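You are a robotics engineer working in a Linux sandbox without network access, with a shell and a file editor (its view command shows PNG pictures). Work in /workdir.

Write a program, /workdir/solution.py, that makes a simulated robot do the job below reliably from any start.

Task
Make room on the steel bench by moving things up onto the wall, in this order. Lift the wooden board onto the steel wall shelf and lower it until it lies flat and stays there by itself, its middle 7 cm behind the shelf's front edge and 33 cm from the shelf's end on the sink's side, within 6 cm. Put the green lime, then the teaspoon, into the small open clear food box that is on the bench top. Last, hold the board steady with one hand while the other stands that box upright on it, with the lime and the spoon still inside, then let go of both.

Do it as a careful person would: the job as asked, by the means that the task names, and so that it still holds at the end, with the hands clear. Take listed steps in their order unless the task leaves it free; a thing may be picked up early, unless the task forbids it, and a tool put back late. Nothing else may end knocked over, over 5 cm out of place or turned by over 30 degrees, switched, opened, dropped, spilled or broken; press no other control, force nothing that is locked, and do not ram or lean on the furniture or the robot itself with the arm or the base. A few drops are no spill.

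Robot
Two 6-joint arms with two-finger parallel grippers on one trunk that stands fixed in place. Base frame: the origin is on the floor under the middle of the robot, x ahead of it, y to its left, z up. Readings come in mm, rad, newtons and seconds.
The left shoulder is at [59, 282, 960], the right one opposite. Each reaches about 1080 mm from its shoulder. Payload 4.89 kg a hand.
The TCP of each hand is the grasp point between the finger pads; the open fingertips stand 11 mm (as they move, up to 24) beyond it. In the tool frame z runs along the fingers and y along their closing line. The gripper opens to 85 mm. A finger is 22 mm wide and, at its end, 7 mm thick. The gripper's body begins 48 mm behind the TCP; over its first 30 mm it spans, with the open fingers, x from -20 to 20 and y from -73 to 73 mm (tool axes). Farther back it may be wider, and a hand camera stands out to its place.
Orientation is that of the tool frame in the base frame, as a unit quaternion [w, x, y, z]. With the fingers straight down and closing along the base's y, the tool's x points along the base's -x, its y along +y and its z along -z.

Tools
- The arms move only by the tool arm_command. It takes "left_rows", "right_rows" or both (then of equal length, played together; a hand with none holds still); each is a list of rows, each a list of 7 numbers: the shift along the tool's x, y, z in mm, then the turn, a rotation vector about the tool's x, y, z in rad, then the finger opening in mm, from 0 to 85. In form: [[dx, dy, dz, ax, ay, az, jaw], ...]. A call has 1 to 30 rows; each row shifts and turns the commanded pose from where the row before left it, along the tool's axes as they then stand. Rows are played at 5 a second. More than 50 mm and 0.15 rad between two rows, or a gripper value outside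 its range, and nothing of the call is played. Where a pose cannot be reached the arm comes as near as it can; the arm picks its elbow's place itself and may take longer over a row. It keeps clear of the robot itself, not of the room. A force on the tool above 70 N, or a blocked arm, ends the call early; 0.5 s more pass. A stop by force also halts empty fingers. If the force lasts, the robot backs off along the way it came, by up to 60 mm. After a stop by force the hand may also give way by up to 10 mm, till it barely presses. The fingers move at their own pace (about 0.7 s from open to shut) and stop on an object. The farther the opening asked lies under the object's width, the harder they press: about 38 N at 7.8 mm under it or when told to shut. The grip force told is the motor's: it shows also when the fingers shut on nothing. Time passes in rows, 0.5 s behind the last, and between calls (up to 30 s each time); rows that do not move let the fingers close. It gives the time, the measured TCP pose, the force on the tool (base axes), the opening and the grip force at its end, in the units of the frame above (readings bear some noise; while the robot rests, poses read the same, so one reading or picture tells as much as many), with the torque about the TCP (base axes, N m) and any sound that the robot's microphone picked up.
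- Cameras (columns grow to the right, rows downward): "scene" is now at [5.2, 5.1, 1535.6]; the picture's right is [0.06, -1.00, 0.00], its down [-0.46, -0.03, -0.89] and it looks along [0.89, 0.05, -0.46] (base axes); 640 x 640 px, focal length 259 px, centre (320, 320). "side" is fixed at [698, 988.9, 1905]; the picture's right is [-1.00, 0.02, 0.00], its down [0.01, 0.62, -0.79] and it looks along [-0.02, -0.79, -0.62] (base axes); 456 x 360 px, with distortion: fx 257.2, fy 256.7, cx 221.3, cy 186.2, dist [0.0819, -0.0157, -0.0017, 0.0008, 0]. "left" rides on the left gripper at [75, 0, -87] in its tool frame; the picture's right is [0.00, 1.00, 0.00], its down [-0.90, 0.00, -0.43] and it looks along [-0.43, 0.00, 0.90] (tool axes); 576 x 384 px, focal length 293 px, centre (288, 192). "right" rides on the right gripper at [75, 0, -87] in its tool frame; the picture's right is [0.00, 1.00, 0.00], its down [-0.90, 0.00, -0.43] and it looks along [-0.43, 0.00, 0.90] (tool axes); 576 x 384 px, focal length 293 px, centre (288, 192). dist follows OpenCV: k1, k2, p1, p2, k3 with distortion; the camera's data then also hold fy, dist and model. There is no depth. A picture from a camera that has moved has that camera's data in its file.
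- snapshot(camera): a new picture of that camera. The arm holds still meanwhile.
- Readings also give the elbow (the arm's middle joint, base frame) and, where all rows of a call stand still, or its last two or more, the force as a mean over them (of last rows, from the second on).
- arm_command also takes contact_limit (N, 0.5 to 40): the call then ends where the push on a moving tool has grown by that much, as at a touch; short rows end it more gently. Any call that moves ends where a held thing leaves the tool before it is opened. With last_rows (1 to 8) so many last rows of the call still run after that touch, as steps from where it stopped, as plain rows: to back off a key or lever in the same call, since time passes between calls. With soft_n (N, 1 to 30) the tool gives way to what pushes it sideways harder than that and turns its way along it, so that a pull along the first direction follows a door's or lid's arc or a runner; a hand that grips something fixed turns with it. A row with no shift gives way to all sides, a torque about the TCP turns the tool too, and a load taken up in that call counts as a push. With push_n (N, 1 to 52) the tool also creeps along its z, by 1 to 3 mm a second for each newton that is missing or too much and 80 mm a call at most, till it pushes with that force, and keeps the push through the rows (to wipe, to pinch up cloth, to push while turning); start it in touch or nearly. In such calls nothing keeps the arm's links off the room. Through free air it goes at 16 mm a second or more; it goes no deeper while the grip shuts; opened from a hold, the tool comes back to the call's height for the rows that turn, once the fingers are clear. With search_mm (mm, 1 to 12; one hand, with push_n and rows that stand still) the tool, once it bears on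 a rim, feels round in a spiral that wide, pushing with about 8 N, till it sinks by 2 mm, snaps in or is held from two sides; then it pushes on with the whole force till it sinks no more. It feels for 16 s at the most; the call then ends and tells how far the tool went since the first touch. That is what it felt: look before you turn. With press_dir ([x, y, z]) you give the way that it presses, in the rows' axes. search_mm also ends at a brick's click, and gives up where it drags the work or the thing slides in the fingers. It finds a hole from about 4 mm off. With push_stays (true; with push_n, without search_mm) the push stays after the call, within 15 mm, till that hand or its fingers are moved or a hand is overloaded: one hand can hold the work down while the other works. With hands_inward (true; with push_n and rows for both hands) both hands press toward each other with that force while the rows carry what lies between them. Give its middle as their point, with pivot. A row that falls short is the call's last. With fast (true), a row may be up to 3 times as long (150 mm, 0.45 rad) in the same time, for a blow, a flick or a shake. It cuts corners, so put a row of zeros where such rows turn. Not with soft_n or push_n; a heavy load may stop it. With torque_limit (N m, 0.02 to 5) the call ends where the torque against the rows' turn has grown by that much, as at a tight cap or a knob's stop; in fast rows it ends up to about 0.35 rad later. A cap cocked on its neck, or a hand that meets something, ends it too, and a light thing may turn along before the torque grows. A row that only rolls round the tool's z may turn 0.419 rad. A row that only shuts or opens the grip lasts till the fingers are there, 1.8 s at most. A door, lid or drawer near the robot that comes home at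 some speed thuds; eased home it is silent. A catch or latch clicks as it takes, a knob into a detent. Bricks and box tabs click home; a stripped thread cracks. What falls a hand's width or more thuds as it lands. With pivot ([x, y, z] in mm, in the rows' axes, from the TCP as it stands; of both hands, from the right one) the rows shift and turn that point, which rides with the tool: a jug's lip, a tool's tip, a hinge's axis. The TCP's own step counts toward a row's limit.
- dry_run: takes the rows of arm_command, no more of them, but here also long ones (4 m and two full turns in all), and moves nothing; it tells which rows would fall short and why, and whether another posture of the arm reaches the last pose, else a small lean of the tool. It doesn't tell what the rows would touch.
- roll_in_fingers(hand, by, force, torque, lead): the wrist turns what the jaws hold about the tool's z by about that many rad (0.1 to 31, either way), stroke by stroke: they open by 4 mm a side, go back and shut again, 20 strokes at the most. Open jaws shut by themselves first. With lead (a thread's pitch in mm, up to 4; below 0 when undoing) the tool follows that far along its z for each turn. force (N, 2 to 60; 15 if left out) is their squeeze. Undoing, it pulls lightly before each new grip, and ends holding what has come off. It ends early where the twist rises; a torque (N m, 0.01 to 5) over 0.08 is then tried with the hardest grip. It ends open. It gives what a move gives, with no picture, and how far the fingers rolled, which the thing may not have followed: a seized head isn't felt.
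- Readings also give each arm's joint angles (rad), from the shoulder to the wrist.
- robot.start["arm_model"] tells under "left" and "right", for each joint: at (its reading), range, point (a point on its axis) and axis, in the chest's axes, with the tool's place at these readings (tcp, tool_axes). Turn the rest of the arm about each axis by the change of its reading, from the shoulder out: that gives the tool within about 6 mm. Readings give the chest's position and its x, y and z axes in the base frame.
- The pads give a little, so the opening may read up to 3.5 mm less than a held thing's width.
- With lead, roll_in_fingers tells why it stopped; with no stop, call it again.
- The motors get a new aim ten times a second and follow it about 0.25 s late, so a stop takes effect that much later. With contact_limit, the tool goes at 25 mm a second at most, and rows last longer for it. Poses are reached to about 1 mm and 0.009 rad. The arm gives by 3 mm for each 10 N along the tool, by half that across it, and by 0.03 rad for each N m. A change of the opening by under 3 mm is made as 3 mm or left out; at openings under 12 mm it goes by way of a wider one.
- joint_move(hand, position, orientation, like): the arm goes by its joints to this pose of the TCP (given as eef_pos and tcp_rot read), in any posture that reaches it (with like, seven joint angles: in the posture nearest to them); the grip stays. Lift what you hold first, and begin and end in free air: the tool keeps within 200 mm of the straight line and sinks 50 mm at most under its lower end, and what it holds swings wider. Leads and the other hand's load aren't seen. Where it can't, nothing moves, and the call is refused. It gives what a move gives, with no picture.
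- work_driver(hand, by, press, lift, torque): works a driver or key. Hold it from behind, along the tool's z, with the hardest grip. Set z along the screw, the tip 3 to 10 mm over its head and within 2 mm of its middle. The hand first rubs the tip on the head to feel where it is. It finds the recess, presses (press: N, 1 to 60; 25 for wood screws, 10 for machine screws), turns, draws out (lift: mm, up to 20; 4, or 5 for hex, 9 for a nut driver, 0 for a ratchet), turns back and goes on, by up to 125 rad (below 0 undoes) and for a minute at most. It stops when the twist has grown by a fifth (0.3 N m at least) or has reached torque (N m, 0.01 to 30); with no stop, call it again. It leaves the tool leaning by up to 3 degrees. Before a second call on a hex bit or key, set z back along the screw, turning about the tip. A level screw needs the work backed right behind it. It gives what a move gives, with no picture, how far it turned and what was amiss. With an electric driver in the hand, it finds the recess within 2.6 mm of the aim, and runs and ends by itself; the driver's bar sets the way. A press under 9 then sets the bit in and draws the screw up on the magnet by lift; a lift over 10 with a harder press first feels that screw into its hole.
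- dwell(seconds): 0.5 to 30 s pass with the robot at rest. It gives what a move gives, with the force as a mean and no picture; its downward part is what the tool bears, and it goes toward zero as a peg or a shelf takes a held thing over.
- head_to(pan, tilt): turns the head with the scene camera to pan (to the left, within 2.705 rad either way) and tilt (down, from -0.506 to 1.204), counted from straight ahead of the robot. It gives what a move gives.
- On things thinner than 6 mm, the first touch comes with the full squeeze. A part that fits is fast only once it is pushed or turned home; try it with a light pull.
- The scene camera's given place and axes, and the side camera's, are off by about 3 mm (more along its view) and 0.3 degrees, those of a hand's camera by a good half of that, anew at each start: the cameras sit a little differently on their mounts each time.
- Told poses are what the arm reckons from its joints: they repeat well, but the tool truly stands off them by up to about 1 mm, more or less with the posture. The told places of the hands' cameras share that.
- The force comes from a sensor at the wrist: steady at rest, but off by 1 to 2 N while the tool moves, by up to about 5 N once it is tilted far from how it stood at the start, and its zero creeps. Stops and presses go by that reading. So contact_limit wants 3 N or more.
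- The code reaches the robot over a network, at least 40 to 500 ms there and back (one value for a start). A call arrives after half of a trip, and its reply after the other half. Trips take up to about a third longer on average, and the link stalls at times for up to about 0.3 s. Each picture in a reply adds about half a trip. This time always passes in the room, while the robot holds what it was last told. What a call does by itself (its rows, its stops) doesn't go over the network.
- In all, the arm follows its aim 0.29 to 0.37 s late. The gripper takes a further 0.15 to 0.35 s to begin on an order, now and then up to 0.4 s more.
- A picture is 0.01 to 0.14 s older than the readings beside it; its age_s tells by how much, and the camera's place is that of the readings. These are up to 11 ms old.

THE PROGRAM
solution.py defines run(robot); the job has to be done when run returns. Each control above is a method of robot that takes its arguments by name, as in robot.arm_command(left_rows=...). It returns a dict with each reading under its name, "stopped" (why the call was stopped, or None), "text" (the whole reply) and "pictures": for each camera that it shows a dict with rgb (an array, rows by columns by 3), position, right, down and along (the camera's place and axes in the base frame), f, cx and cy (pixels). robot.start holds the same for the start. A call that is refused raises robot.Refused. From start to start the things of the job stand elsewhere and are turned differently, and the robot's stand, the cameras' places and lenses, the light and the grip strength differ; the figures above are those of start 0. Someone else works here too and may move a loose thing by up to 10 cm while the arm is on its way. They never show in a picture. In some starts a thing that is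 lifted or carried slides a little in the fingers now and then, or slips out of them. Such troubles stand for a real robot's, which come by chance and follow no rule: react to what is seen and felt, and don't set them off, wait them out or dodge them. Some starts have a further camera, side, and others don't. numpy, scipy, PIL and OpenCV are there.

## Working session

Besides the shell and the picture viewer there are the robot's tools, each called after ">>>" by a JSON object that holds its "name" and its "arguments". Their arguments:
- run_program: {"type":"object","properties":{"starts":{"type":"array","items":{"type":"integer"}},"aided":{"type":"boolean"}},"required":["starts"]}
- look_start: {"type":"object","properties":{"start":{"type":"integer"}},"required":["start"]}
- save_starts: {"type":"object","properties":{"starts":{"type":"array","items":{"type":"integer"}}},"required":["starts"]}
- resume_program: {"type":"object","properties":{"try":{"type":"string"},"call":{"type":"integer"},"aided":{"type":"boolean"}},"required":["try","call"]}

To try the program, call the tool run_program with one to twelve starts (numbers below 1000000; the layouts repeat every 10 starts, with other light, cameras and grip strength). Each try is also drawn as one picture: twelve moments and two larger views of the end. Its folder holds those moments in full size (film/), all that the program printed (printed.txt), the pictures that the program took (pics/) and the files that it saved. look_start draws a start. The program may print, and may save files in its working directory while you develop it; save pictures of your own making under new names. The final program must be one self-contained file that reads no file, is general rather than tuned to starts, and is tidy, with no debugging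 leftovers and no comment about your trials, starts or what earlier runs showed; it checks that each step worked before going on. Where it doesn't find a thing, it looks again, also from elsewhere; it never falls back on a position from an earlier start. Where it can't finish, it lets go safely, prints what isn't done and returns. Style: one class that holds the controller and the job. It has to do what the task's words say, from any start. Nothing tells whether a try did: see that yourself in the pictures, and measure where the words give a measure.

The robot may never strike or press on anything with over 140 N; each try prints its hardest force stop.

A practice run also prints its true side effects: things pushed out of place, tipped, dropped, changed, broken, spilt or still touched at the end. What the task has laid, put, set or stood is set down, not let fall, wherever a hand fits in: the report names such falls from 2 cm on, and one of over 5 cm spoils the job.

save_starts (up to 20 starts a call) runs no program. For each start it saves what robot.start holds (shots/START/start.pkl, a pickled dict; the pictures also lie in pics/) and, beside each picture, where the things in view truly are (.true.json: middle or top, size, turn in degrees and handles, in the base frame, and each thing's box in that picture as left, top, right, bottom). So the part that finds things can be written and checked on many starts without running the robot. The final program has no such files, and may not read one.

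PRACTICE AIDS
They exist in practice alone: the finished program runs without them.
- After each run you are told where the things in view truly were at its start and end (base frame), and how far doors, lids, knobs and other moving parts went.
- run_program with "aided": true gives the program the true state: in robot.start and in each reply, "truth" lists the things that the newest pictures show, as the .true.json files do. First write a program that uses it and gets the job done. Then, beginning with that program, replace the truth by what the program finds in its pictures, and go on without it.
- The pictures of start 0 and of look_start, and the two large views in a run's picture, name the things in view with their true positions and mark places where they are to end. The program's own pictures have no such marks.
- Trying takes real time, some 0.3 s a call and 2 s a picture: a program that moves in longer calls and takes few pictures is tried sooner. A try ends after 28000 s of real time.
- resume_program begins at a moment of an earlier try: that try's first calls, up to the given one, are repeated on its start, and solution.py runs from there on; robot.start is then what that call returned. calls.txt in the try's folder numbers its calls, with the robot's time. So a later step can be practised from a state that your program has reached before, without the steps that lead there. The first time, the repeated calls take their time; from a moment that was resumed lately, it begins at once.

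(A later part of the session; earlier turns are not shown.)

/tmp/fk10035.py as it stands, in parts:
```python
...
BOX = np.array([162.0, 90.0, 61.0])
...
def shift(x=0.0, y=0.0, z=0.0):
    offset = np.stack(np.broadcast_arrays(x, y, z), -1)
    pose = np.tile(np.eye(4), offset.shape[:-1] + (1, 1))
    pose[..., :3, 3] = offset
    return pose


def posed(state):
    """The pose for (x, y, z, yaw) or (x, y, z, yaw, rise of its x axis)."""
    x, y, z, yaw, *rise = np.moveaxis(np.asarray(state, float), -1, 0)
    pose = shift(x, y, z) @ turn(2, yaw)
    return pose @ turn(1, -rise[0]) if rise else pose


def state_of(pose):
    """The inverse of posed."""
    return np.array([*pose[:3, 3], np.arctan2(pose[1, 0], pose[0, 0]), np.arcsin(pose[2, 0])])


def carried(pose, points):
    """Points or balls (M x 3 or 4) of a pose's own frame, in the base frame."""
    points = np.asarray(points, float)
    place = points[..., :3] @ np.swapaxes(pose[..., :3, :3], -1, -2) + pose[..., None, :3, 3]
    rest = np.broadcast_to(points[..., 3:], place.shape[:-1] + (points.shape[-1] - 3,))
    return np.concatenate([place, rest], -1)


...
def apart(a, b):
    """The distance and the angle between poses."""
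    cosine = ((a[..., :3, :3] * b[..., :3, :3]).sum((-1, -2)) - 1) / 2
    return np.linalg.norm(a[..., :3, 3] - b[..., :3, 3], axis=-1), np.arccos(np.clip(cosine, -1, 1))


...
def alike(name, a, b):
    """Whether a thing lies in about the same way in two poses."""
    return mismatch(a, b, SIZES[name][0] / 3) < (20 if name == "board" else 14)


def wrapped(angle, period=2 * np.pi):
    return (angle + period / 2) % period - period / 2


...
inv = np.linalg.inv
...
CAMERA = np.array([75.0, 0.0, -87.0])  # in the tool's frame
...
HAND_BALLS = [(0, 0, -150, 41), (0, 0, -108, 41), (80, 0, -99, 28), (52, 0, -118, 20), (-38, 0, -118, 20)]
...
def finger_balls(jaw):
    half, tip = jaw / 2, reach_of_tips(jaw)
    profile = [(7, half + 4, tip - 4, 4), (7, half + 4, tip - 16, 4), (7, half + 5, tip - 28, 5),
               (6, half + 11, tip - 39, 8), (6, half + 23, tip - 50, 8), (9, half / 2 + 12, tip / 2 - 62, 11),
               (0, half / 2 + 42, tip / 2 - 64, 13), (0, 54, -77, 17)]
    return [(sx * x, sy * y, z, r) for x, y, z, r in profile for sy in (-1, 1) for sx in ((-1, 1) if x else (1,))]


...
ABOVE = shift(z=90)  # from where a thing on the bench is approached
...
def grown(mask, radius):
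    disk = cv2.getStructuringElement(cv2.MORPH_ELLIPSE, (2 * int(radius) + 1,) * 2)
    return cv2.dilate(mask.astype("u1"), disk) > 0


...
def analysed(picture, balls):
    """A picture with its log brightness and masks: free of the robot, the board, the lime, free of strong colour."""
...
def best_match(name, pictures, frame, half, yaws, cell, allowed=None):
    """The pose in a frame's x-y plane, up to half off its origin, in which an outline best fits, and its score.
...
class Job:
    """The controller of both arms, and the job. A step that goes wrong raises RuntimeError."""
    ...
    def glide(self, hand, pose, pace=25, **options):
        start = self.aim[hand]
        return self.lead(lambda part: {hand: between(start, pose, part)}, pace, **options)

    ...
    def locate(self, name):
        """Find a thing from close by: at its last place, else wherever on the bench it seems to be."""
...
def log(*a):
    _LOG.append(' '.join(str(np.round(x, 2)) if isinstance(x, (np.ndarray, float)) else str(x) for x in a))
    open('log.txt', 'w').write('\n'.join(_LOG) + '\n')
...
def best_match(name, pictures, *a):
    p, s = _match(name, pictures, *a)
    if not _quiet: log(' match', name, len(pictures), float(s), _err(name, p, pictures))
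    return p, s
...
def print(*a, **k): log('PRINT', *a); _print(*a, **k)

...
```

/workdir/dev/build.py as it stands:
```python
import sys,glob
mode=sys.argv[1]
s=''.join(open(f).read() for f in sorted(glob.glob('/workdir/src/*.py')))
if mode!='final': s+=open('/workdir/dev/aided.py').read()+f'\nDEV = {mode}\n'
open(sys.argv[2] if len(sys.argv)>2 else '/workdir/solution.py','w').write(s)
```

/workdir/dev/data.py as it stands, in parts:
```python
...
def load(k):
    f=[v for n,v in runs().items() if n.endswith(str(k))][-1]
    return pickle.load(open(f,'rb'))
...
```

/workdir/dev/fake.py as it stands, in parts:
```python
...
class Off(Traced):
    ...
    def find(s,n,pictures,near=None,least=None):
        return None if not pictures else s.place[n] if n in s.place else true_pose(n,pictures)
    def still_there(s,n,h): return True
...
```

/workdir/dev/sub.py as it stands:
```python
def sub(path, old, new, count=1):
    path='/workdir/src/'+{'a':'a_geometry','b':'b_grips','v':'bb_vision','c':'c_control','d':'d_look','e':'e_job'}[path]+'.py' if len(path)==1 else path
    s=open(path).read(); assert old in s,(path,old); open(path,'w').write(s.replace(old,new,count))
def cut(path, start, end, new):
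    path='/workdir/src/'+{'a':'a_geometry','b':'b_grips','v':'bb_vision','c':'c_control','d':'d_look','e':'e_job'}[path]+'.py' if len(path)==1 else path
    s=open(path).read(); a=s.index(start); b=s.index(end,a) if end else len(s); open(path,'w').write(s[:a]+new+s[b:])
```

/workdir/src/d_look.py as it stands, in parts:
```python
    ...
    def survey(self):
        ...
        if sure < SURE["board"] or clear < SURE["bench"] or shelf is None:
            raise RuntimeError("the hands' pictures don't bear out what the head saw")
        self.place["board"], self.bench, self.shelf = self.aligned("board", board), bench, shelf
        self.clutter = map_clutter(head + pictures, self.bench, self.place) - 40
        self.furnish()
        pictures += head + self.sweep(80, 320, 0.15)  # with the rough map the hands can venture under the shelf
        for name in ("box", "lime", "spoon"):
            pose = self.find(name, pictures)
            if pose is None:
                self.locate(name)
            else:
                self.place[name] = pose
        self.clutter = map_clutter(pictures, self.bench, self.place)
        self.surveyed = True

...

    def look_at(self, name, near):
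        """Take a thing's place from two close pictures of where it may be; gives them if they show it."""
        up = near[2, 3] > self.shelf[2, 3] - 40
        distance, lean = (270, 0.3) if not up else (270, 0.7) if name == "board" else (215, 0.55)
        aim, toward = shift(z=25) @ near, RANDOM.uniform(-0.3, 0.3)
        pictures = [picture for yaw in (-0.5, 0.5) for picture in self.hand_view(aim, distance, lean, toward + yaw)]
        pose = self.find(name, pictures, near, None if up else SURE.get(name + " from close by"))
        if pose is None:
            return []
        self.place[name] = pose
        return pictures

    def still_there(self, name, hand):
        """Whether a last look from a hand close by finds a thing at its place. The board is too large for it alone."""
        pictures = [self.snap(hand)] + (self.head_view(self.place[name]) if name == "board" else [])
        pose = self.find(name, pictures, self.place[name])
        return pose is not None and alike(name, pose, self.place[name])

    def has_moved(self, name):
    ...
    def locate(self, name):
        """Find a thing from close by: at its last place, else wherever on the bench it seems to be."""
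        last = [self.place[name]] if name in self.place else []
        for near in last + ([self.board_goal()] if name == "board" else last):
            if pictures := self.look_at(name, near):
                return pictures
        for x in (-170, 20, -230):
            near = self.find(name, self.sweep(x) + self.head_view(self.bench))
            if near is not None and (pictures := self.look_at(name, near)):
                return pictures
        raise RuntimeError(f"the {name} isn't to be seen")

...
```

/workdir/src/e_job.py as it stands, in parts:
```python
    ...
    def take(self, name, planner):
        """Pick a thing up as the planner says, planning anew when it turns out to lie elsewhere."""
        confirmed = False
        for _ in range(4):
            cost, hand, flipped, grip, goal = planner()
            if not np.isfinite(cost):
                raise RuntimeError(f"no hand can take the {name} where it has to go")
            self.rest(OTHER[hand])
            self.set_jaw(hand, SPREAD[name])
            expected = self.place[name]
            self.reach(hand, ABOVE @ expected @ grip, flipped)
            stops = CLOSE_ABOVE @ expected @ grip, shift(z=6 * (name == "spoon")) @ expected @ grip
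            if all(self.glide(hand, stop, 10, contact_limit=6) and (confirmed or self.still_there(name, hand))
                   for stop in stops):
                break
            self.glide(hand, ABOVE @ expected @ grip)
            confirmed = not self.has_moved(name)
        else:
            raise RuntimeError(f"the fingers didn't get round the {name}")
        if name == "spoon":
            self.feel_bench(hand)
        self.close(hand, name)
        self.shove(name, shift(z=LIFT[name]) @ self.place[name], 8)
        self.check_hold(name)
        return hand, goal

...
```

View /tmp/t313.png

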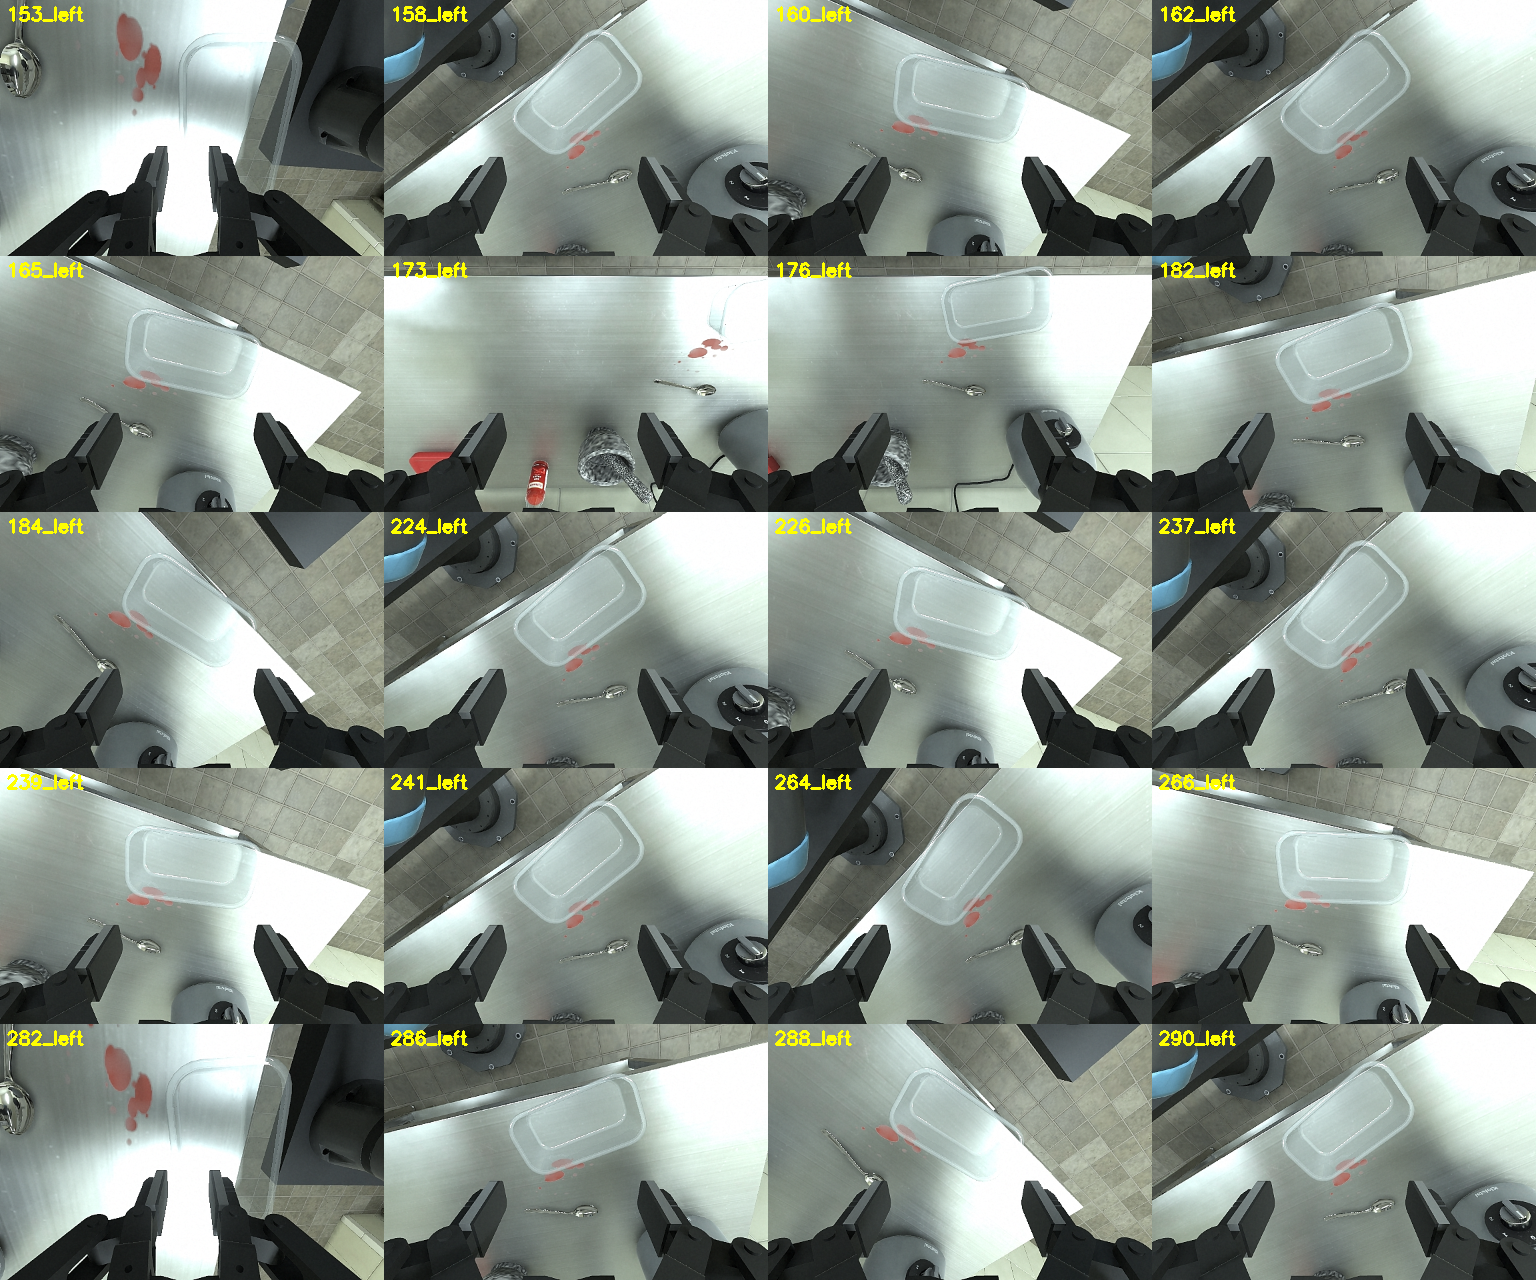

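View /tmp/t310.png

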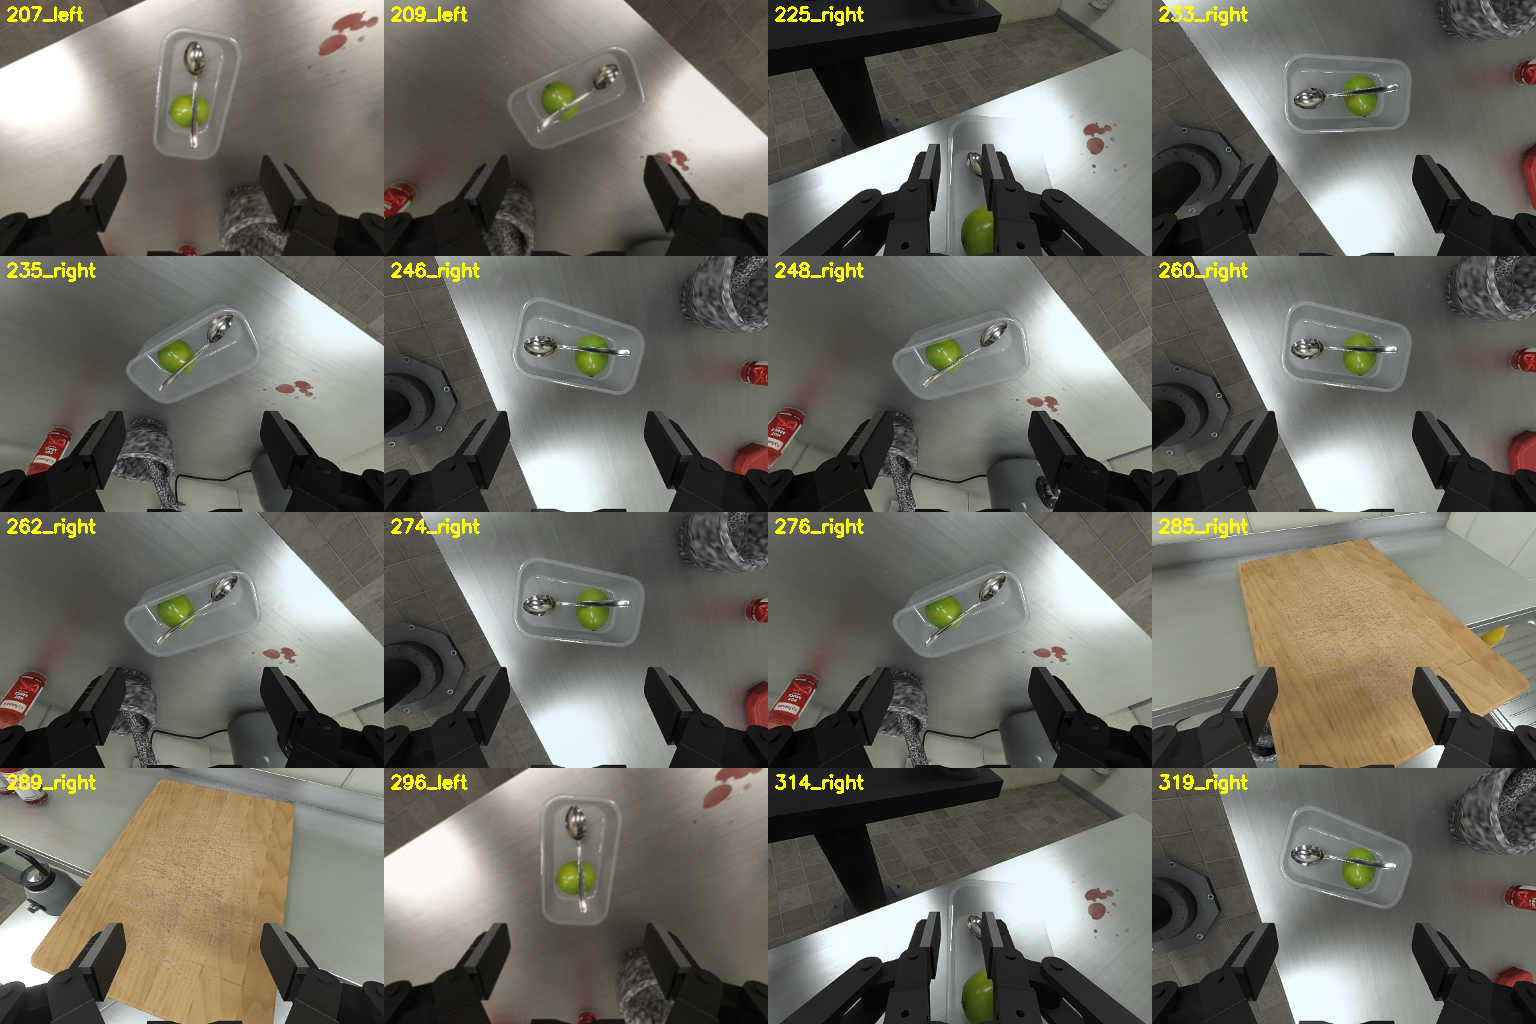

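View /tmp/t314.png

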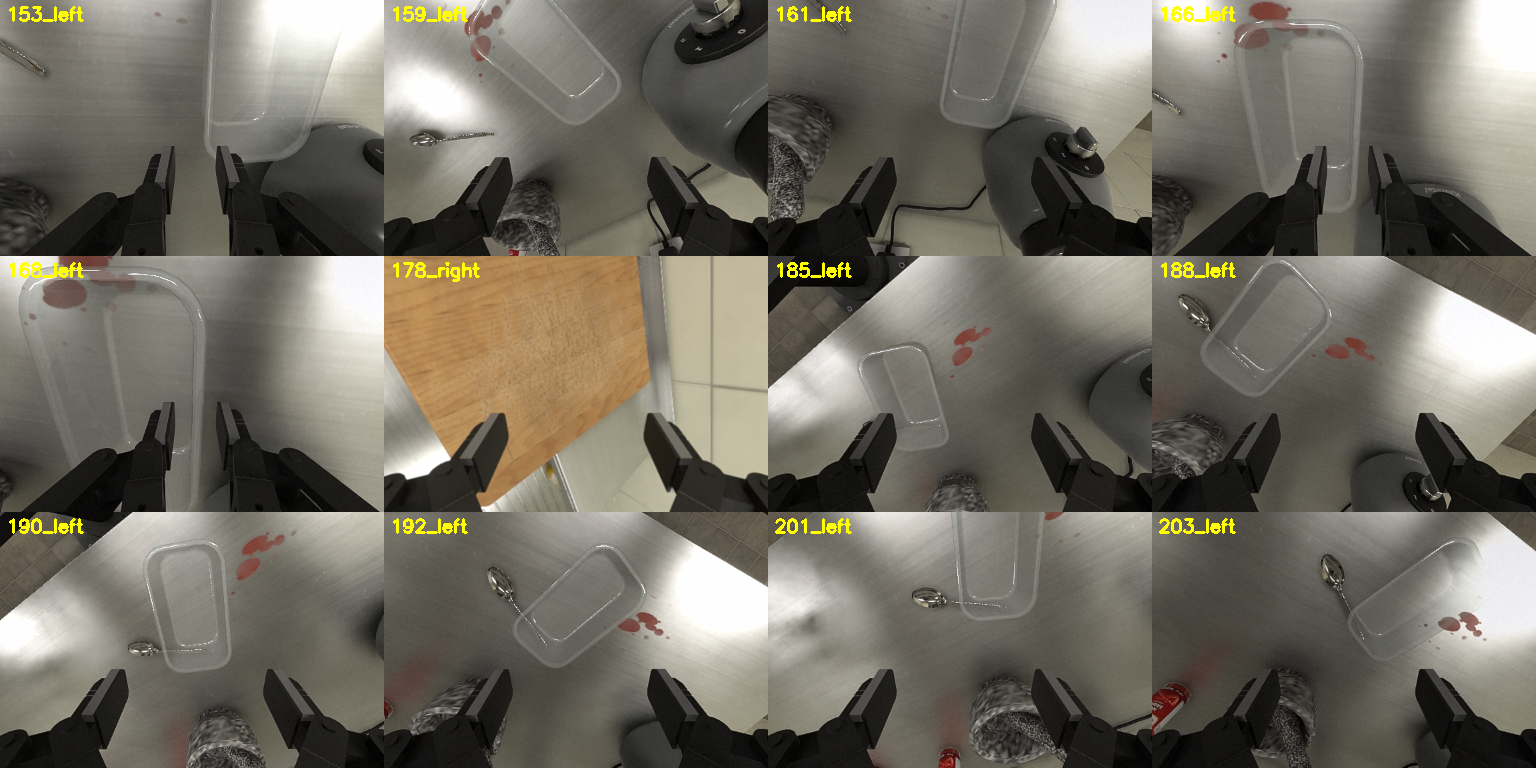

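```bash
cd /workdir; cp solution.py /workdir/dev/final_025.py; python dev/build.py Recorded; cat dev/lg; cat dev/replay.py
```

```text
#!/bin/bash
# compact view of a run's log
sed 's/right/R/g; s/left/L/g; s/\. / /g; s/  */ /g; s/: the force on the tool changed.*as the tool got/ CONTACT/; s/ q\[[^]]*\]//g' "$@" | cut -c1-260
import sys,time; sys.path.insert(0,'/workdir/dev')
from data import *
g=src(); globals().update({k:v for k,v in g.items() if not k.startswith('__')})
np.set_printoptions(suppress=True,precision=2,linewidth=200)
def job_at(S,k,clutter=True):
    p=S[k]; j=Job.__new__(Job); j.reading={}; j.held={}; j.origin={}; j.contents={}; j.mishaps=0
    for h,(q,w) in p['arms'].items(): j.reading[h+'_joint angles']=np.insert(q,2,0); j.reading[h+'_gripper_width']=w
    j.jaw={h:85. for h in HANDS}; j.place=dict(p['place']); j.bench=p['bench']; j.shelf=shift(*shelf_of(S)); j.furnish(); j.clutter=None
    if clutter:
        V=[prep(g,x) for x in S if 'survey' in x['by']]; j.clutter=map_clutter(V,j.bench,S[len(V)]['place'])
    return j
```

>>> {"name": "run_program", "arguments": {"starts": [310,313], "aided": true}}

```text
start 310: the program ran to its end; ended at 752 s after 227 calls; force stops 0; side effects: none; picture: runs/026_start310/film.png
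truly, at the start (base frame, mm): wooden board middle [660.0, -167.0, 911.0], turned 180.0 degrees; wall shelf top top [996.0, 20.0, 1410.0], turned -90.0 degrees; lime middle [663.0, -390.0, 923.0], turned -137.0 degrees; food box middle [675.0, 69.0, 930.0], turned -30.0 degrees; teaspoon middle [651.0, 523.0, 907.0], turned -11.0 degrees; board top [660.0, -167.0, 922.0], turned 180.0 degrees; blender speed dial middle [805.0, 470.0, 985.0], turned to 0.0 degrees (shut 0.0, open 120.0); blender lid middle [898.0, 470.0, 1262.0], turned -90.0 degrees; blender jug middle [898.0, 445.0, 1153.0], turned -90.0 degrees
truly, at the end (base frame, mm): wooden board middle [910.0, -137.0, 1421.0], turned -174.0 degrees; wall shelf top top [996.0, 20.0, 1410.0], turned -90.0 degrees; lime middle [805.0, -168.0, 1459.0], turned 128.0 degrees; food box middle [825.0, -160.0, 1462.0], turned -152.0 degrees; teaspoon middle [838.0, -169.0, 1463.0], turned 47.0 degrees; board top [910.0, -137.0, 1432.0], turned -174.0 degrees
truly, parts that move: blender speed dial turns from 0 (shut) to 120 (open) degrees: 0 at the start, 0 to 0 on the way, 0 at the end; blender drive turns from 0 (shut) to 180 (open) degrees: -0 at the start, -0 to -0 on the way, -0 at the end
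Done.

start 313: the program ran to its end; ended at 845 s after 270 calls; force stops 0; side effects: none; picture: runs/026_start313/film.png
truly, at the start (base frame, mm): wooden board middle [410.0, -67.0, 911.0], turned 180.0 degrees; wall shelf top top [746.0, 120.0, 1410.0], turned -90.0 degrees; lime middle [386.0, -347.0, 923.0], turned -73.0 degrees; food box middle [339.0, 427.0, 930.0], turned -80.0 degrees; teaspoon middle [508.0, 358.0, 907.0], turned 81.0 degrees; board top [410.0, -67.0, 922.0], turned 180.0 degrees; chilli jar middle [698.0, 310.0, 1460.0], turned -69.0 degrees; pestle middle [675.0, 224.0, 994.0], turned -94.0 degrees; paprika jar middle [698.0, 380.0, 1460.0], turned -76.0 degrees; blender lid middle [648.0, 570.0, 1262.0], turned -90.0 degrees; blender jug middle [648.0, 545.0, 1153.0], turned -90.0 degrees; lid middle [698.0, 310.0, 1504.0], turned -69.0 degrees; oregano jar middle [698.0, 450.0, 1460.0], turned -83.0 degrees; mortar middle [672.0, 190.0, 945.0], turned -120.0 degrees; lid middle [698.0, 380.0, 1504.0], turned -76.0 degrees; blender drive middle [648.0, 570.0, 1046.0], turned to -0.0 degrees (shut 0.0, open 180.0)
truly, at the end (base frame, mm): wooden board middle [669.0, -43.0, 1421.0], turned -178.0 degrees; wall shelf top top [746.0, 120.0, 1410.0], turned -90.0 degrees; lime middle [612.0, -64.0, 1459.0], turned 80.0 degrees; food box middle [630.0, -59.0, 1462.0], turned 2.0 degrees; teaspoon middle [640.0, -71.0, 1467.0], turned 25.0 degrees; board top [669.0, -43.0, 1432.0], turned -178.0 degrees; blender lid middle [648.0, 570.0, 1262.0], turned -90.0 degrees; blender jug middle [648.0, 545.0, 1153.0], turned -90.0 degrees; blender speed dial middle [555.0, 570.0, 985.0], turned to 0.0 degrees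 (shut 0.0, open 120.0); blender middle [648.0, 570.0, 975.0], turned -90.0 degrees; cumin jar middle [698.0, 520.0, 1460.0], turned -90.0 degrees; oregano jar middle [698.0, 450.0, 1460.0], turned -83.0 degrees; paprika jar middle [698.0, 380.0, 1460.0], turned -76.0 degrees; lid middle [698.0, 520.0, 1504.0], turned -90.0 degrees; lid middle [698.0, 450.0, 1504.0], turned -83.0 degrees
truly, parts that move: blender drive turns from 0 (shut) to 180 (open) degrees: -0 at the start, -0 to -0 on the way, -0 at the end; blender speed dial turns from 0 (shut) to 120 (open) degrees: 0 at the start, 0 to 0 on the way, 0 at the end
Done.
```

```bash
cd /workdir; sed -n 184,218p runs/025_start310/calls.txt | tr '\n' ';'; echo; grep -h "match box" runs/026_start313/log.txt | head -20; cat > /tmp/sc313.py <<'E'
exec(open('/workdir/dev/final_025.py').read())
import json,glob
def pic(run,n,jaw=85):
    f=glob.glob(f'/workdir/runs/{run}/pics/{n:03d}_*.png')[0]; d=json.load(open(f[:-4]+'.json'))
    p={k:np.array(v) if isinstance(v,list) else v for k,v in d.items()}; p['rgb']=cv2.imread(f)[...,::-1].copy()
    cam=np.eye(4); cam[:3,:3]=np.c_[p['right'],p['down'],p['along']]; cam[:3,3]=p['position']
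    C=np.eye(4); C[:3,:3]=np.c_[[0,1,0],[-0.902,0,-0.431],[-0.431,0,0.902]]; C[:3,3]=CAMERA
    T=cam@inv(C)
    return analysed(p,carried(T,HAND_BALLS+finger_balls(jaw)))
if __name__=='__main__':
  near=posed([339,427,900,np.radians(-80)])
  for ns in ((153,),(158,160),(162,165),(182,184),(224,226),(237,239),(241,243),(264,266),(282,),(286,288),(290,292)):
    P=[pic('025_start313',n,28 if len(ns)==1 else 85) for n in ns]
    out=[]
    for Q in [P]+([[p] for p in P] if len(P)>1 else []):
        pose,s=best_match('box',Q,near@shift(z=BOX[2]),(120,120),np.arange(0,np.pi,0.07),2.5)
        d=state_of(pose)-state_of(near); out.append(f'{s:.2f} ({d[0]:.0f},{d[1]:.0f},{np.degrees(wrapped(d[3],np.pi)):.0f})')
    print(ns,out)
E
python /tmp/sc313.py
cat > solution.py <<'E'
def run(robot):
    s=robot.start
    print(s['text'][:1500]); print([ (t['name'],t.get('centre'),t.get('yaw')) for t in s.get('truth',[]) if t['name'] in ('food box','lime','teaspoon')])
    robot.snapshot(camera='right'); robot.snapshot(camera='side')
E
```

```text
184 616.6 s snapshot;185 619.0 s arm_command;186 622.1 s arm_command;187 626.1 s arm_command;188 629.3 s arm_command;189 632.9 s arm_command;190 635.1 s arm_command;191 635.3 s snapshot;192 642.3 s arm_command;193 642.5 s snapshot;194 646.2 s arm_command;195 653.0 s arm_command;196 654.3 s arm_command;197 657.2 s arm_command;198 660.1 s arm_command;199 662.3 s arm_command;200 665.3 s arm_command;201 672.2 s arm_command;202 677.8 s arm_command;203 678.0 s snapshot;204 684.9 s arm_command;205 685.1 s snapshot;206 688.6 s arm_command;207 691.6 s arm_command;208 696.0 s arm_command;209 697.2 s arm_command;210 700.0 s arm_command;211 703.0 s arm_command;212 705.2 s arm_command;213 708.0 s arm_command;214 714.8 s arm_command;215 720.4 s arm_command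;216 720.6 s snapshot;217 727.6 s arm_command;218 727.8 s snapshot;
 match box 19 0.21 err [ 1 -1  0  0]
 match box 1 0.18 err [-45 -58   0  -7]
 match box 2 0.28 err [ 1 -4  0  0]
 match box 2 0.38 err [-1 -4  0  0]
 match box 2 0.59 err [-1 -4  0  0]
 match box 1 0.25 err [-1  5  0  0]
 match box 2 0.59 err [-3 -2  0  0]
 match box 1 0.25 err [-4  0  0  0]
 match box 2 0.58 err [-1 -4  0  0]
 match box 1 0.35 err [0 3 0 0]
 match box 1 0.37 err [-2  1  0  0]
 match box 2 0.3 err [-3  0  0 -4]
(153,) ['0.21 (-79,-27,80)']
(158, 160) ['0.35 (-2,-3,0)', '0.45 (-2,-3,0)', '0.24 (-2,-0,-4)']
(162, 165) ['0.34 (-2,-3,0)', '0.44 (-2,-3,0)', '0.24 (-2,-0,-4)']
(182, 184) ['0.28 (-2,-3,-4)', '0.31 (-2,-5,0)', '0.26 (0,0,-4)']
(224, 226) ['0.33 (-2,-3,0)', '0.40 (-2,-3,0)', '0.25 (-87,61,-12)']
(237, 239) ['0.35 (-2,-3,0)', '0.46 (-2,-3,0)', '0.23 (-2,-0,-4)']
(241, 243) ['0.33 (-2,-3,0)', '0.40 (-2,-3,0)', '0.25 (-87,104,-12)']
(264, 266) ['0.36 (-2,-3,0)', '0.49 (-4,-3,-4)', '0.23 (-90,78,-12)']
(282,) ['0.18 (-81,-30,80)']
(286, 288) ['0.26 (-2,-3,0)', '0.31 (-2,-5,0)', '0.27 (-84,44,-8)']
(290, 292) ['0.33 (-2,-3,0)', '0.40 (-4,-3,-4)', '0.27 (-89,60,-12)']
```

```bash
cd /workdir; python - <<'E'
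import glob,re,numpy as np
T,F,T1,F1=[],[],[],[]
for f in sorted(glob.glob('runs/0[12][0-9]_*/log.txt')):
    if int(f[5:8])<18: continue
    L=open(f).read().split('\n'); up=False
    for i,l in enumerate(L):
        if l.startswith('lower box') and '143' in l: up=True
        m=re.match(r' match box (\d+) ([\d.]+) err \[(.*)\]',l)
        if m and not up and int(m[1])<=2:
            e=np.array(m[3].split(),float); ok=np.hypot(*e[:2])<12 and abs(e[3])<10
            ((T if ok else F) if m[1]=='2' else (T1 if ok else F1)).append((float(m[2]),f[5:17]))
        m=re.match(r' match box 2 ([\d.]+) \[',l)
        if m and not up: F.append((float(m[1]),f[5:17]+'*'))
print(len(T),sorted(T)[:25]); print(len(F),sorted(F)[::-1]); print(len(T1),np.percentile([t for t,_ in T1],[0,5,25,50])); print(len(F1),sorted([t for t,_ in F1])[::-1])
E
```

```text
256 [(0.15, '019_start130'), (0.16, '019_start137'), (0.17, '019_start137'), (0.17, '019_start137'), (0.17, '019_start137'), (0.17, '019_start137'), (0.18, '019_start137'), (0.18, '019_start137'), (0.24, '021_start164'), (0.24, '021_start174'), (0.24, '022_start183'), (0.24, '022_start185'), (0.25, '020_start147'), (0.25, '021_start162'), (0.25, '021_start164'), (0.27, '021_start164'), (0.28, '020_start140'), (0.28, '026_start313'), (0.3, '026_start313'), (0.32, '022_start183'), (0.34, '021_start163'), (0.35, '020_start144'), (0.35, '023_start190'), (0.36, '022_start183'), (0.38, '026_start313')]
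27 [(0.29, '020_start144'), (0.29, '020_start144'), (0.28, '020_start144'), (0.28, '020_start144'), (0.26, '020_start144'), (0.23, '020_start144'), (0.22, '020_start144'), (0.22, '020_start144'), (0.22, '020_start144'), (0.21, '020_start144'), (0.21, '020_start144'), (0.21, '020_start144'), (0.2, '020_start144'), (0.2, '020_start144'), (0.2, '020_start144'), (0.2, '020_start144'), (0.2, '020_start144'), (0.19, '020_start144'), (0.19, '020_start144'), (0.19, '020_start144'), (0.17, '020_start144'), (0.17, '020_start144'), (0.16, '020_start144'), (0.16, '020_start144'), (0.15, '020_start144'), (0.15, '020_start144'), (0.13, '020_start144')]
195 [0.17  0.207 0.24  0.3  ]
33 [0.26, 0.26, 0.25, 0.24, 0.24, 0.23, 0.23, 0.22, 0.22, 0.22, 0.22, 0.22, 0.22, 0.21, 0.21, 0.21, 0.21, 0.21, 0.21, 0.2, 0.2, 0.19, 0.19, 0.19, 0.18, 0.17, 0.16, 0.16, 0.15, 0.15, 0.15, 0.14, 0.13]
```

>>> {"name": "resume_program", "arguments": {"try": "025_start310", "call": 198, "aided": true}}

```text
start 310: the program ran to its end; ended at 661 s after 2 calls; force stops 0; side effects: board is still touched; lime is still touched; picture: runs/027_start310/film.png
truly, at the start (base frame, mm): wooden board middle [660.0, -167.0, 911.0], turned 180.0 degrees; wall shelf top top [996.0, 20.0, 1410.0], turned -90.0 degrees; lime middle [663.0, -390.0, 923.0], turned -137.0 degrees; food box middle [675.0, 69.0, 930.0], turned -30.0 degrees; teaspoon middle [651.0, 523.0, 907.0], turned -11.0 degrees; board top [660.0, -167.0, 922.0], turned 180.0 degrees; blender speed dial middle [805.0, 470.0, 985.0], turned to 0.0 degrees (shut 0.0, open 120.0); blender lid middle [898.0, 470.0, 1262.0], turned -90.0 degrees; blender jug middle [898.0, 445.0, 1153.0], turned -90.0 degrees
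truly, at the end (base frame, mm): wooden board middle [911.0, -137.0, 1421.0], turned -174.0 degrees; wall shelf top top [996.0, 20.0, 1410.0], turned -90.0 degrees; lime middle [695.0, 58.0, 927.0], turned -111.0 degrees; food box middle [675.0, 69.0, 930.0], turned -30.0 degrees; teaspoon middle [671.0, 73.0, 938.0], turned 160.0 degrees; board top [911.0, -137.0, 1432.0], turned -174.0 degrees; mortar middle [922.0, 90.0, 945.0], turned -120.0 degrees; pestle middle [925.0, 124.0, 994.0], turned -94.0 degrees; chilli jar middle [948.0, 210.0, 1460.0], turned -69.0 degrees; lid middle [948.0, 210.0, 1504.0], turned -69.0 degrees; paprika jar middle [948.0, 280.0, 1460.0], turned -76.0 degrees; lid middle [948.0, 280.0, 1504.0], turned -76.0 degrees; hot sauce bottle middle [1028.0, -80.0, 991.0], turned -90.0 degrees; lid middle [1028.0, -80.0, 1077.0], turned -90.0 degrees; oregano jar middle [948.0, 350.0, 1460.0], turned -83.0 degrees; lid middle [948.0, 350.0, 1504.0], turned -83.0 degrees
truly, parts that move: blender speed dial turns from 0 (shut) to 120 (open) degrees: 0 at the start, 0 to 0 on the way, 0 at the end
clock: 660.1
left_eef_pos: [783.3, -46.8, 1420.8]
left_tcp_rot: [-0.211, 0.211, -0.674, 0.676]
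left_wrist_force: [3.0, 7.5, 5.0]
left_moment: [0.21, 0.48, -0.88]
left_gripper_width: 22.1
left_grasp_force: 24.0
left_joint angles: [0.22, 0.595, 0.0, 0.956, 3.126, 0.826, 1.574]
left_elbow: [291.0, 361.0, 1312.1]
right_eef_pos: [661.9, 29.5, 963.7]
right_tcp_rot: [0.057, 0.829, -0.243, 0.501]
right_wrist_force: [2.3, 0.3, 0.7]
right_moment: [-0.01, -0.08, -0.29]
right_gripper_width: 28.4
right_grasp_force: 0.2
right_joint angles: [0.714, 0.724, 0.0, 1.564, 2.955, 2.466, -2.187]
right_elbow: [268.1, -229.9, 1278.1]
right joints allow a turn about the tool's z of: [5.236, -0.873]
chest position: [-0.1, 0.3, 959.8]
chest axes: [[1.0, 0.0, 0.0001], [0.0, 1.0, 0.0], [-0.0001, 0.0, 1.0]]
head pan, tilt: [-0.148, 0.127]
stopped in row 8 (right hand): the force on the tool changed by as much as was asked; the commanded pose now lies on the row's line, as far along as the tool got
[('lime', [695.0, 58.0, 927.0], -111.0), ('food box', [675.0, 69.0, 930.0], -30.0), ('teaspoon', [671.0, 73.0, 938.0], 160.0)]
```

```bash
cd /workdir; cp dev/final_025.py solution.py; cat dev/data.py; cat > /tmp/sc2.py <<'E'
import sys; __name__='x'
exec(open('/tmp/sc313.py').read())
near=posed([339,427,900,np.radians(-80)])
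def lit(p,level,r):
    if level is None: return p
    glare=~grown(p['rgb'][...,2]<level,r)
    return dict(p,plain=p['plain']&~glare)
for ns in ((158,160),(162,165),(182,184),(224,226),(286,288),(290,292)):
    P=[pic('025_start313',n) for n in ns]; out=[]
    for level,r in ((None,0),(250,3),(250,6),(240,3),(240,6),(228,6)):
        pose,s=best_match('box',[lit(p,level,r) for p in P],near@shift(z=BOX[2]),(120,120),np.arange(0,np.pi,0.07),2.5)
        d=state_of(pose)-state_of(near); out.append(f'{s:.2f} ({d[0]:.0f},{d[1]:.0f})')
    print(ns,out)
E
python /tmp/sc2.py
```

```text
import pickle,glob,numpy as np,cv2,os
def runs():
    d={}
    for f in sorted(glob.glob('/workdir/runs/*/shots.pkl')):
        if int(f.split('/')[3][:3])>=13: d[f.split('/')[3]]=f
    return d
def load(k):
    f=[v for n,v in runs().items() if n.endswith(str(k))][-1]
    return pickle.load(open(f,'rb'))
def sheet(ims,path='/tmp/a.png',cols=3,w=400):
    ims=[cv2.resize(i if i.ndim==3 else np.dstack([i]*3),(w,int(w*i.shape[0]/i.shape[1])),interpolation=cv2.INTER_AREA) for i in ims]
    h=max(i.shape[0] for i in ims); ims=[np.pad(i,((0,h-i.shape[0]),(0,2),(0,0))) for i in ims]
    ims+= [np.zeros_like(ims[0])]*(-len(ims)%cols)
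    cv2.imwrite(path,np.vstack([np.hstack(ims[k:k+cols]) for k in range(0,len(ims),cols)])[...,::-1])
def src():
    g={}
    exec(''.join(open(f).read() for f in sorted(glob.glob('/workdir/src/*.py'))),g); return g
TRUE = {'board': 'wooden board', 'lime': 'lime', 'box': 'food box', 'spoon': 'teaspoon'}
def truth(g,name,p):
    t=p['truth'].get(TRUE[name])
    if t is None: return None
    size={'board':g['BOARD'],'lime':g['LIME'],'box':g['BOX'],'spoon':g['SPOON']}[name]
    yaw=np.radians(t['yaw'])
    if name=='board': yaw=g['wrapped'](yaw,np.pi)
    rise=-np.radians(t['tilt']) if name=='board' and t['tilt']>5 else 0
    return g['posed']([*t['centre'],yaw,rise])@g['shift'](z=-size[2]/2)
def starts():
    return sorted({int(n.split('start')[1]) for n in runs()})
def prep(g,p):
    balls=np.vstack([g['arm_balls'](h,q,np.clip(w,0,85)) for h,(q,w) in p['arms'].items()])
    return g['analysed'](p,balls)
def shelf_of(S):
    x,y,z=next(p['truth']['wall shelf top']['top'] for p in S if 'wall shelf top' in p['truth']); return np.array([x-146,y-500,z])
(158, 160) ['0.35 (-2,-3)', '0.38 (-2,-3)', '0.36 (-2,-3)', '0.38 (-2,-3)', '0.36 (-2,-3)', '0.37 (-2,-3)']
(162, 165) ['0.34 (-2,-3)', '0.37 (-2,-3)', '0.34 (-2,-3)', '0.38 (-2,-3)', '0.36 (-2,-3)', '0.36 (-2,-3)']
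(182, 184) ['0.28 (-2,-3)', '0.31 (-2,-3)', '0.30 (0,-2)', '0.31 (-2,-5)', '0.30 (0,-2)', '0.31 (-2,-5)']
(224, 226) ['0.33 (-2,-3)', '0.36 (-2,-3)', '0.34 (-2,-3)', '0.37 (-2,-3)', '0.35 (-2,-3)', '0.35 (-2,-3)']
(286, 288) ['0.26 (-2,-3)', '0.30 (-2,-3)', '0.29 (-2,-3)', '0.30 (-2,-3)', '0.29 (-2,-3)', '0.30 (-2,-3)']
(290, 292) ['0.33 (-2,-3)', '0.36 (-2,-3)', '0.35 (-2,-3)', '0.37 (-2,-3)', '0.35 (-2,-3)', '0.36 (-2,-3)']
```

```bash
cd /workdir; python - <<'E'
exec(open('dev/sub.py').read())
sub('d','''    def look_at(self, name, near):
        """Take a thing's place from two close pictures of where it may be; gives them if they show it."""
''','''    def find_at(self, name, pictures, place):
        """A thing's pose, if the pictures show it just where it is expected."""
        pose = self.find(name, pictures, place)
        return pose if pose is not None and alike(name, pose, place) else None

    def look_at(self, name, near, likely=False):
        """Take a thing's place from two close pictures of where it may be; gives them if they show it.

        Where other pictures have made that place likely, a faint outline there will do.
        """
''')
sub('d','''        if pose is None:
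            return []
        self.place[name] = pose
''','''        if pose is None and likely:
            pose = self.find_at(name, pictures, near)
        if pose is None:
            return []
        self.place[name] = pose
''')
sub('d','''        pose = self.find(name, pictures, self.place[name])
        return pose is not None and alike(name, pose, self.place[name])
''','''        return self.find_at(name, pictures, self.place[name]) is not None
''')
sub('d','''            if near is not None and (pictures := self.look_at(name, near)):
                return pictures
''','''            if near is not None:
                if pictures := self.look_at(name, near, any(alike(name, near, pose) for pose in last)):
                    return pictures
                last.append(near)
''')
sub('e','''        """Pick a thing up as the planner says, planning anew when it turns out to lie elsewhere."""
        confirmed = False
''','''        """Pick a thing up as the planner says, planning anew when it turns out to lie elsewhere."""
        def comes_to(pose):  # inside the box a finger may touch the lime on the last few mm
            return self.glide(hand, pose, 10, contact_limit=6) or (name == "box" and apart(self.aim[hand], pose)[0] < 7)

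        confirmed = False
''')
sub('e','''            if all(self.glide(hand, stop, 10, contact_limit=6) and (confirmed or self.still_there(name, hand))
                   for stop in stops):
                break
            self.glide(hand, ABOVE @ expected @ grip)
''','''            if all(comes_to(stop) and (confirmed or self.still_there(name, hand)) for stop in stops):
                break
            self.glide(hand, ABOVE @ expected @ grip)
            self.mishaps += int(confirmed)
''')
E
awk 'length>120{print FILENAME": "FNR": "$0}' src/*.py; python dev/build.py final; grep -n -A16 "def locate" solution.py; OMP_NUM_THREADS=1 python dev/fake.py 0 3; cat > /tmp/t.py <<'E'
__name__='x'
exec(open('/tmp/sc313.py').read().replace('/workdir/dev/final_025.py','/workdir/solution.py'))
# the failed search of start 313, replayed on its own pictures
j=Job.__new__(Job); j.bench=shift(600,120,900); j.shelf=shift(600,-380,1410); j.place={'box':posed([338,425,900,np.radians(-80)])}
views=iter([182,184,286,288,182,184]); j.hand_view=lambda *a:[pic('025_start313',next(views))]
j.sweep=lambda x:[pic('025_start313',n) for n in (168,170,173,176,178)]; j.head_view=lambda p:[]
print(len(j.locate('box')),state_of(j.place['box']).round(2),list(views))
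E
python /tmp/t.py
```

```text
1055:    def locate(self, name):
1056-        """Find a thing from close by: at its last place, else wherever on the bench it seems to be."""
1057-        last = [self.place[name]] if name in self.place else []
1058-        for near in last + ([self.board_goal()] if name == "board" else last):
1059-            if pictures := self.look_at(name, near):
1060-                return pictures
1061-        for x in (-170, 20, -230):
1062-            near = self.find(name, self.sweep(x) + self.head_view(self.bench))
1063-            if near is not None:
1064-                if pictures := self.look_at(name, near, any(alike(name, near, pose) for pose in last)):
1065-                    return pictures
1066-                last.append(near)
1067-        raise RuntimeError(f"the {name} isn't to be seen")
1068-
1069-    def see_inside(self, names):
1070-        """Look into the box: note which of these things are in it, and find the others on the bench."""
1071-        missing = list(names)
Done.
0 ok clock 537.5 cpu 23.3 takes 3 mishaps 0 views 28 jumps 0 missed 0
Done.
3 ok clock 656.1 cpu 29.8 takes 4 mishaps 0 views 30 jumps 0 missed 0
2 [337.77 425.01 900.    -1.46   0.  ] []
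```

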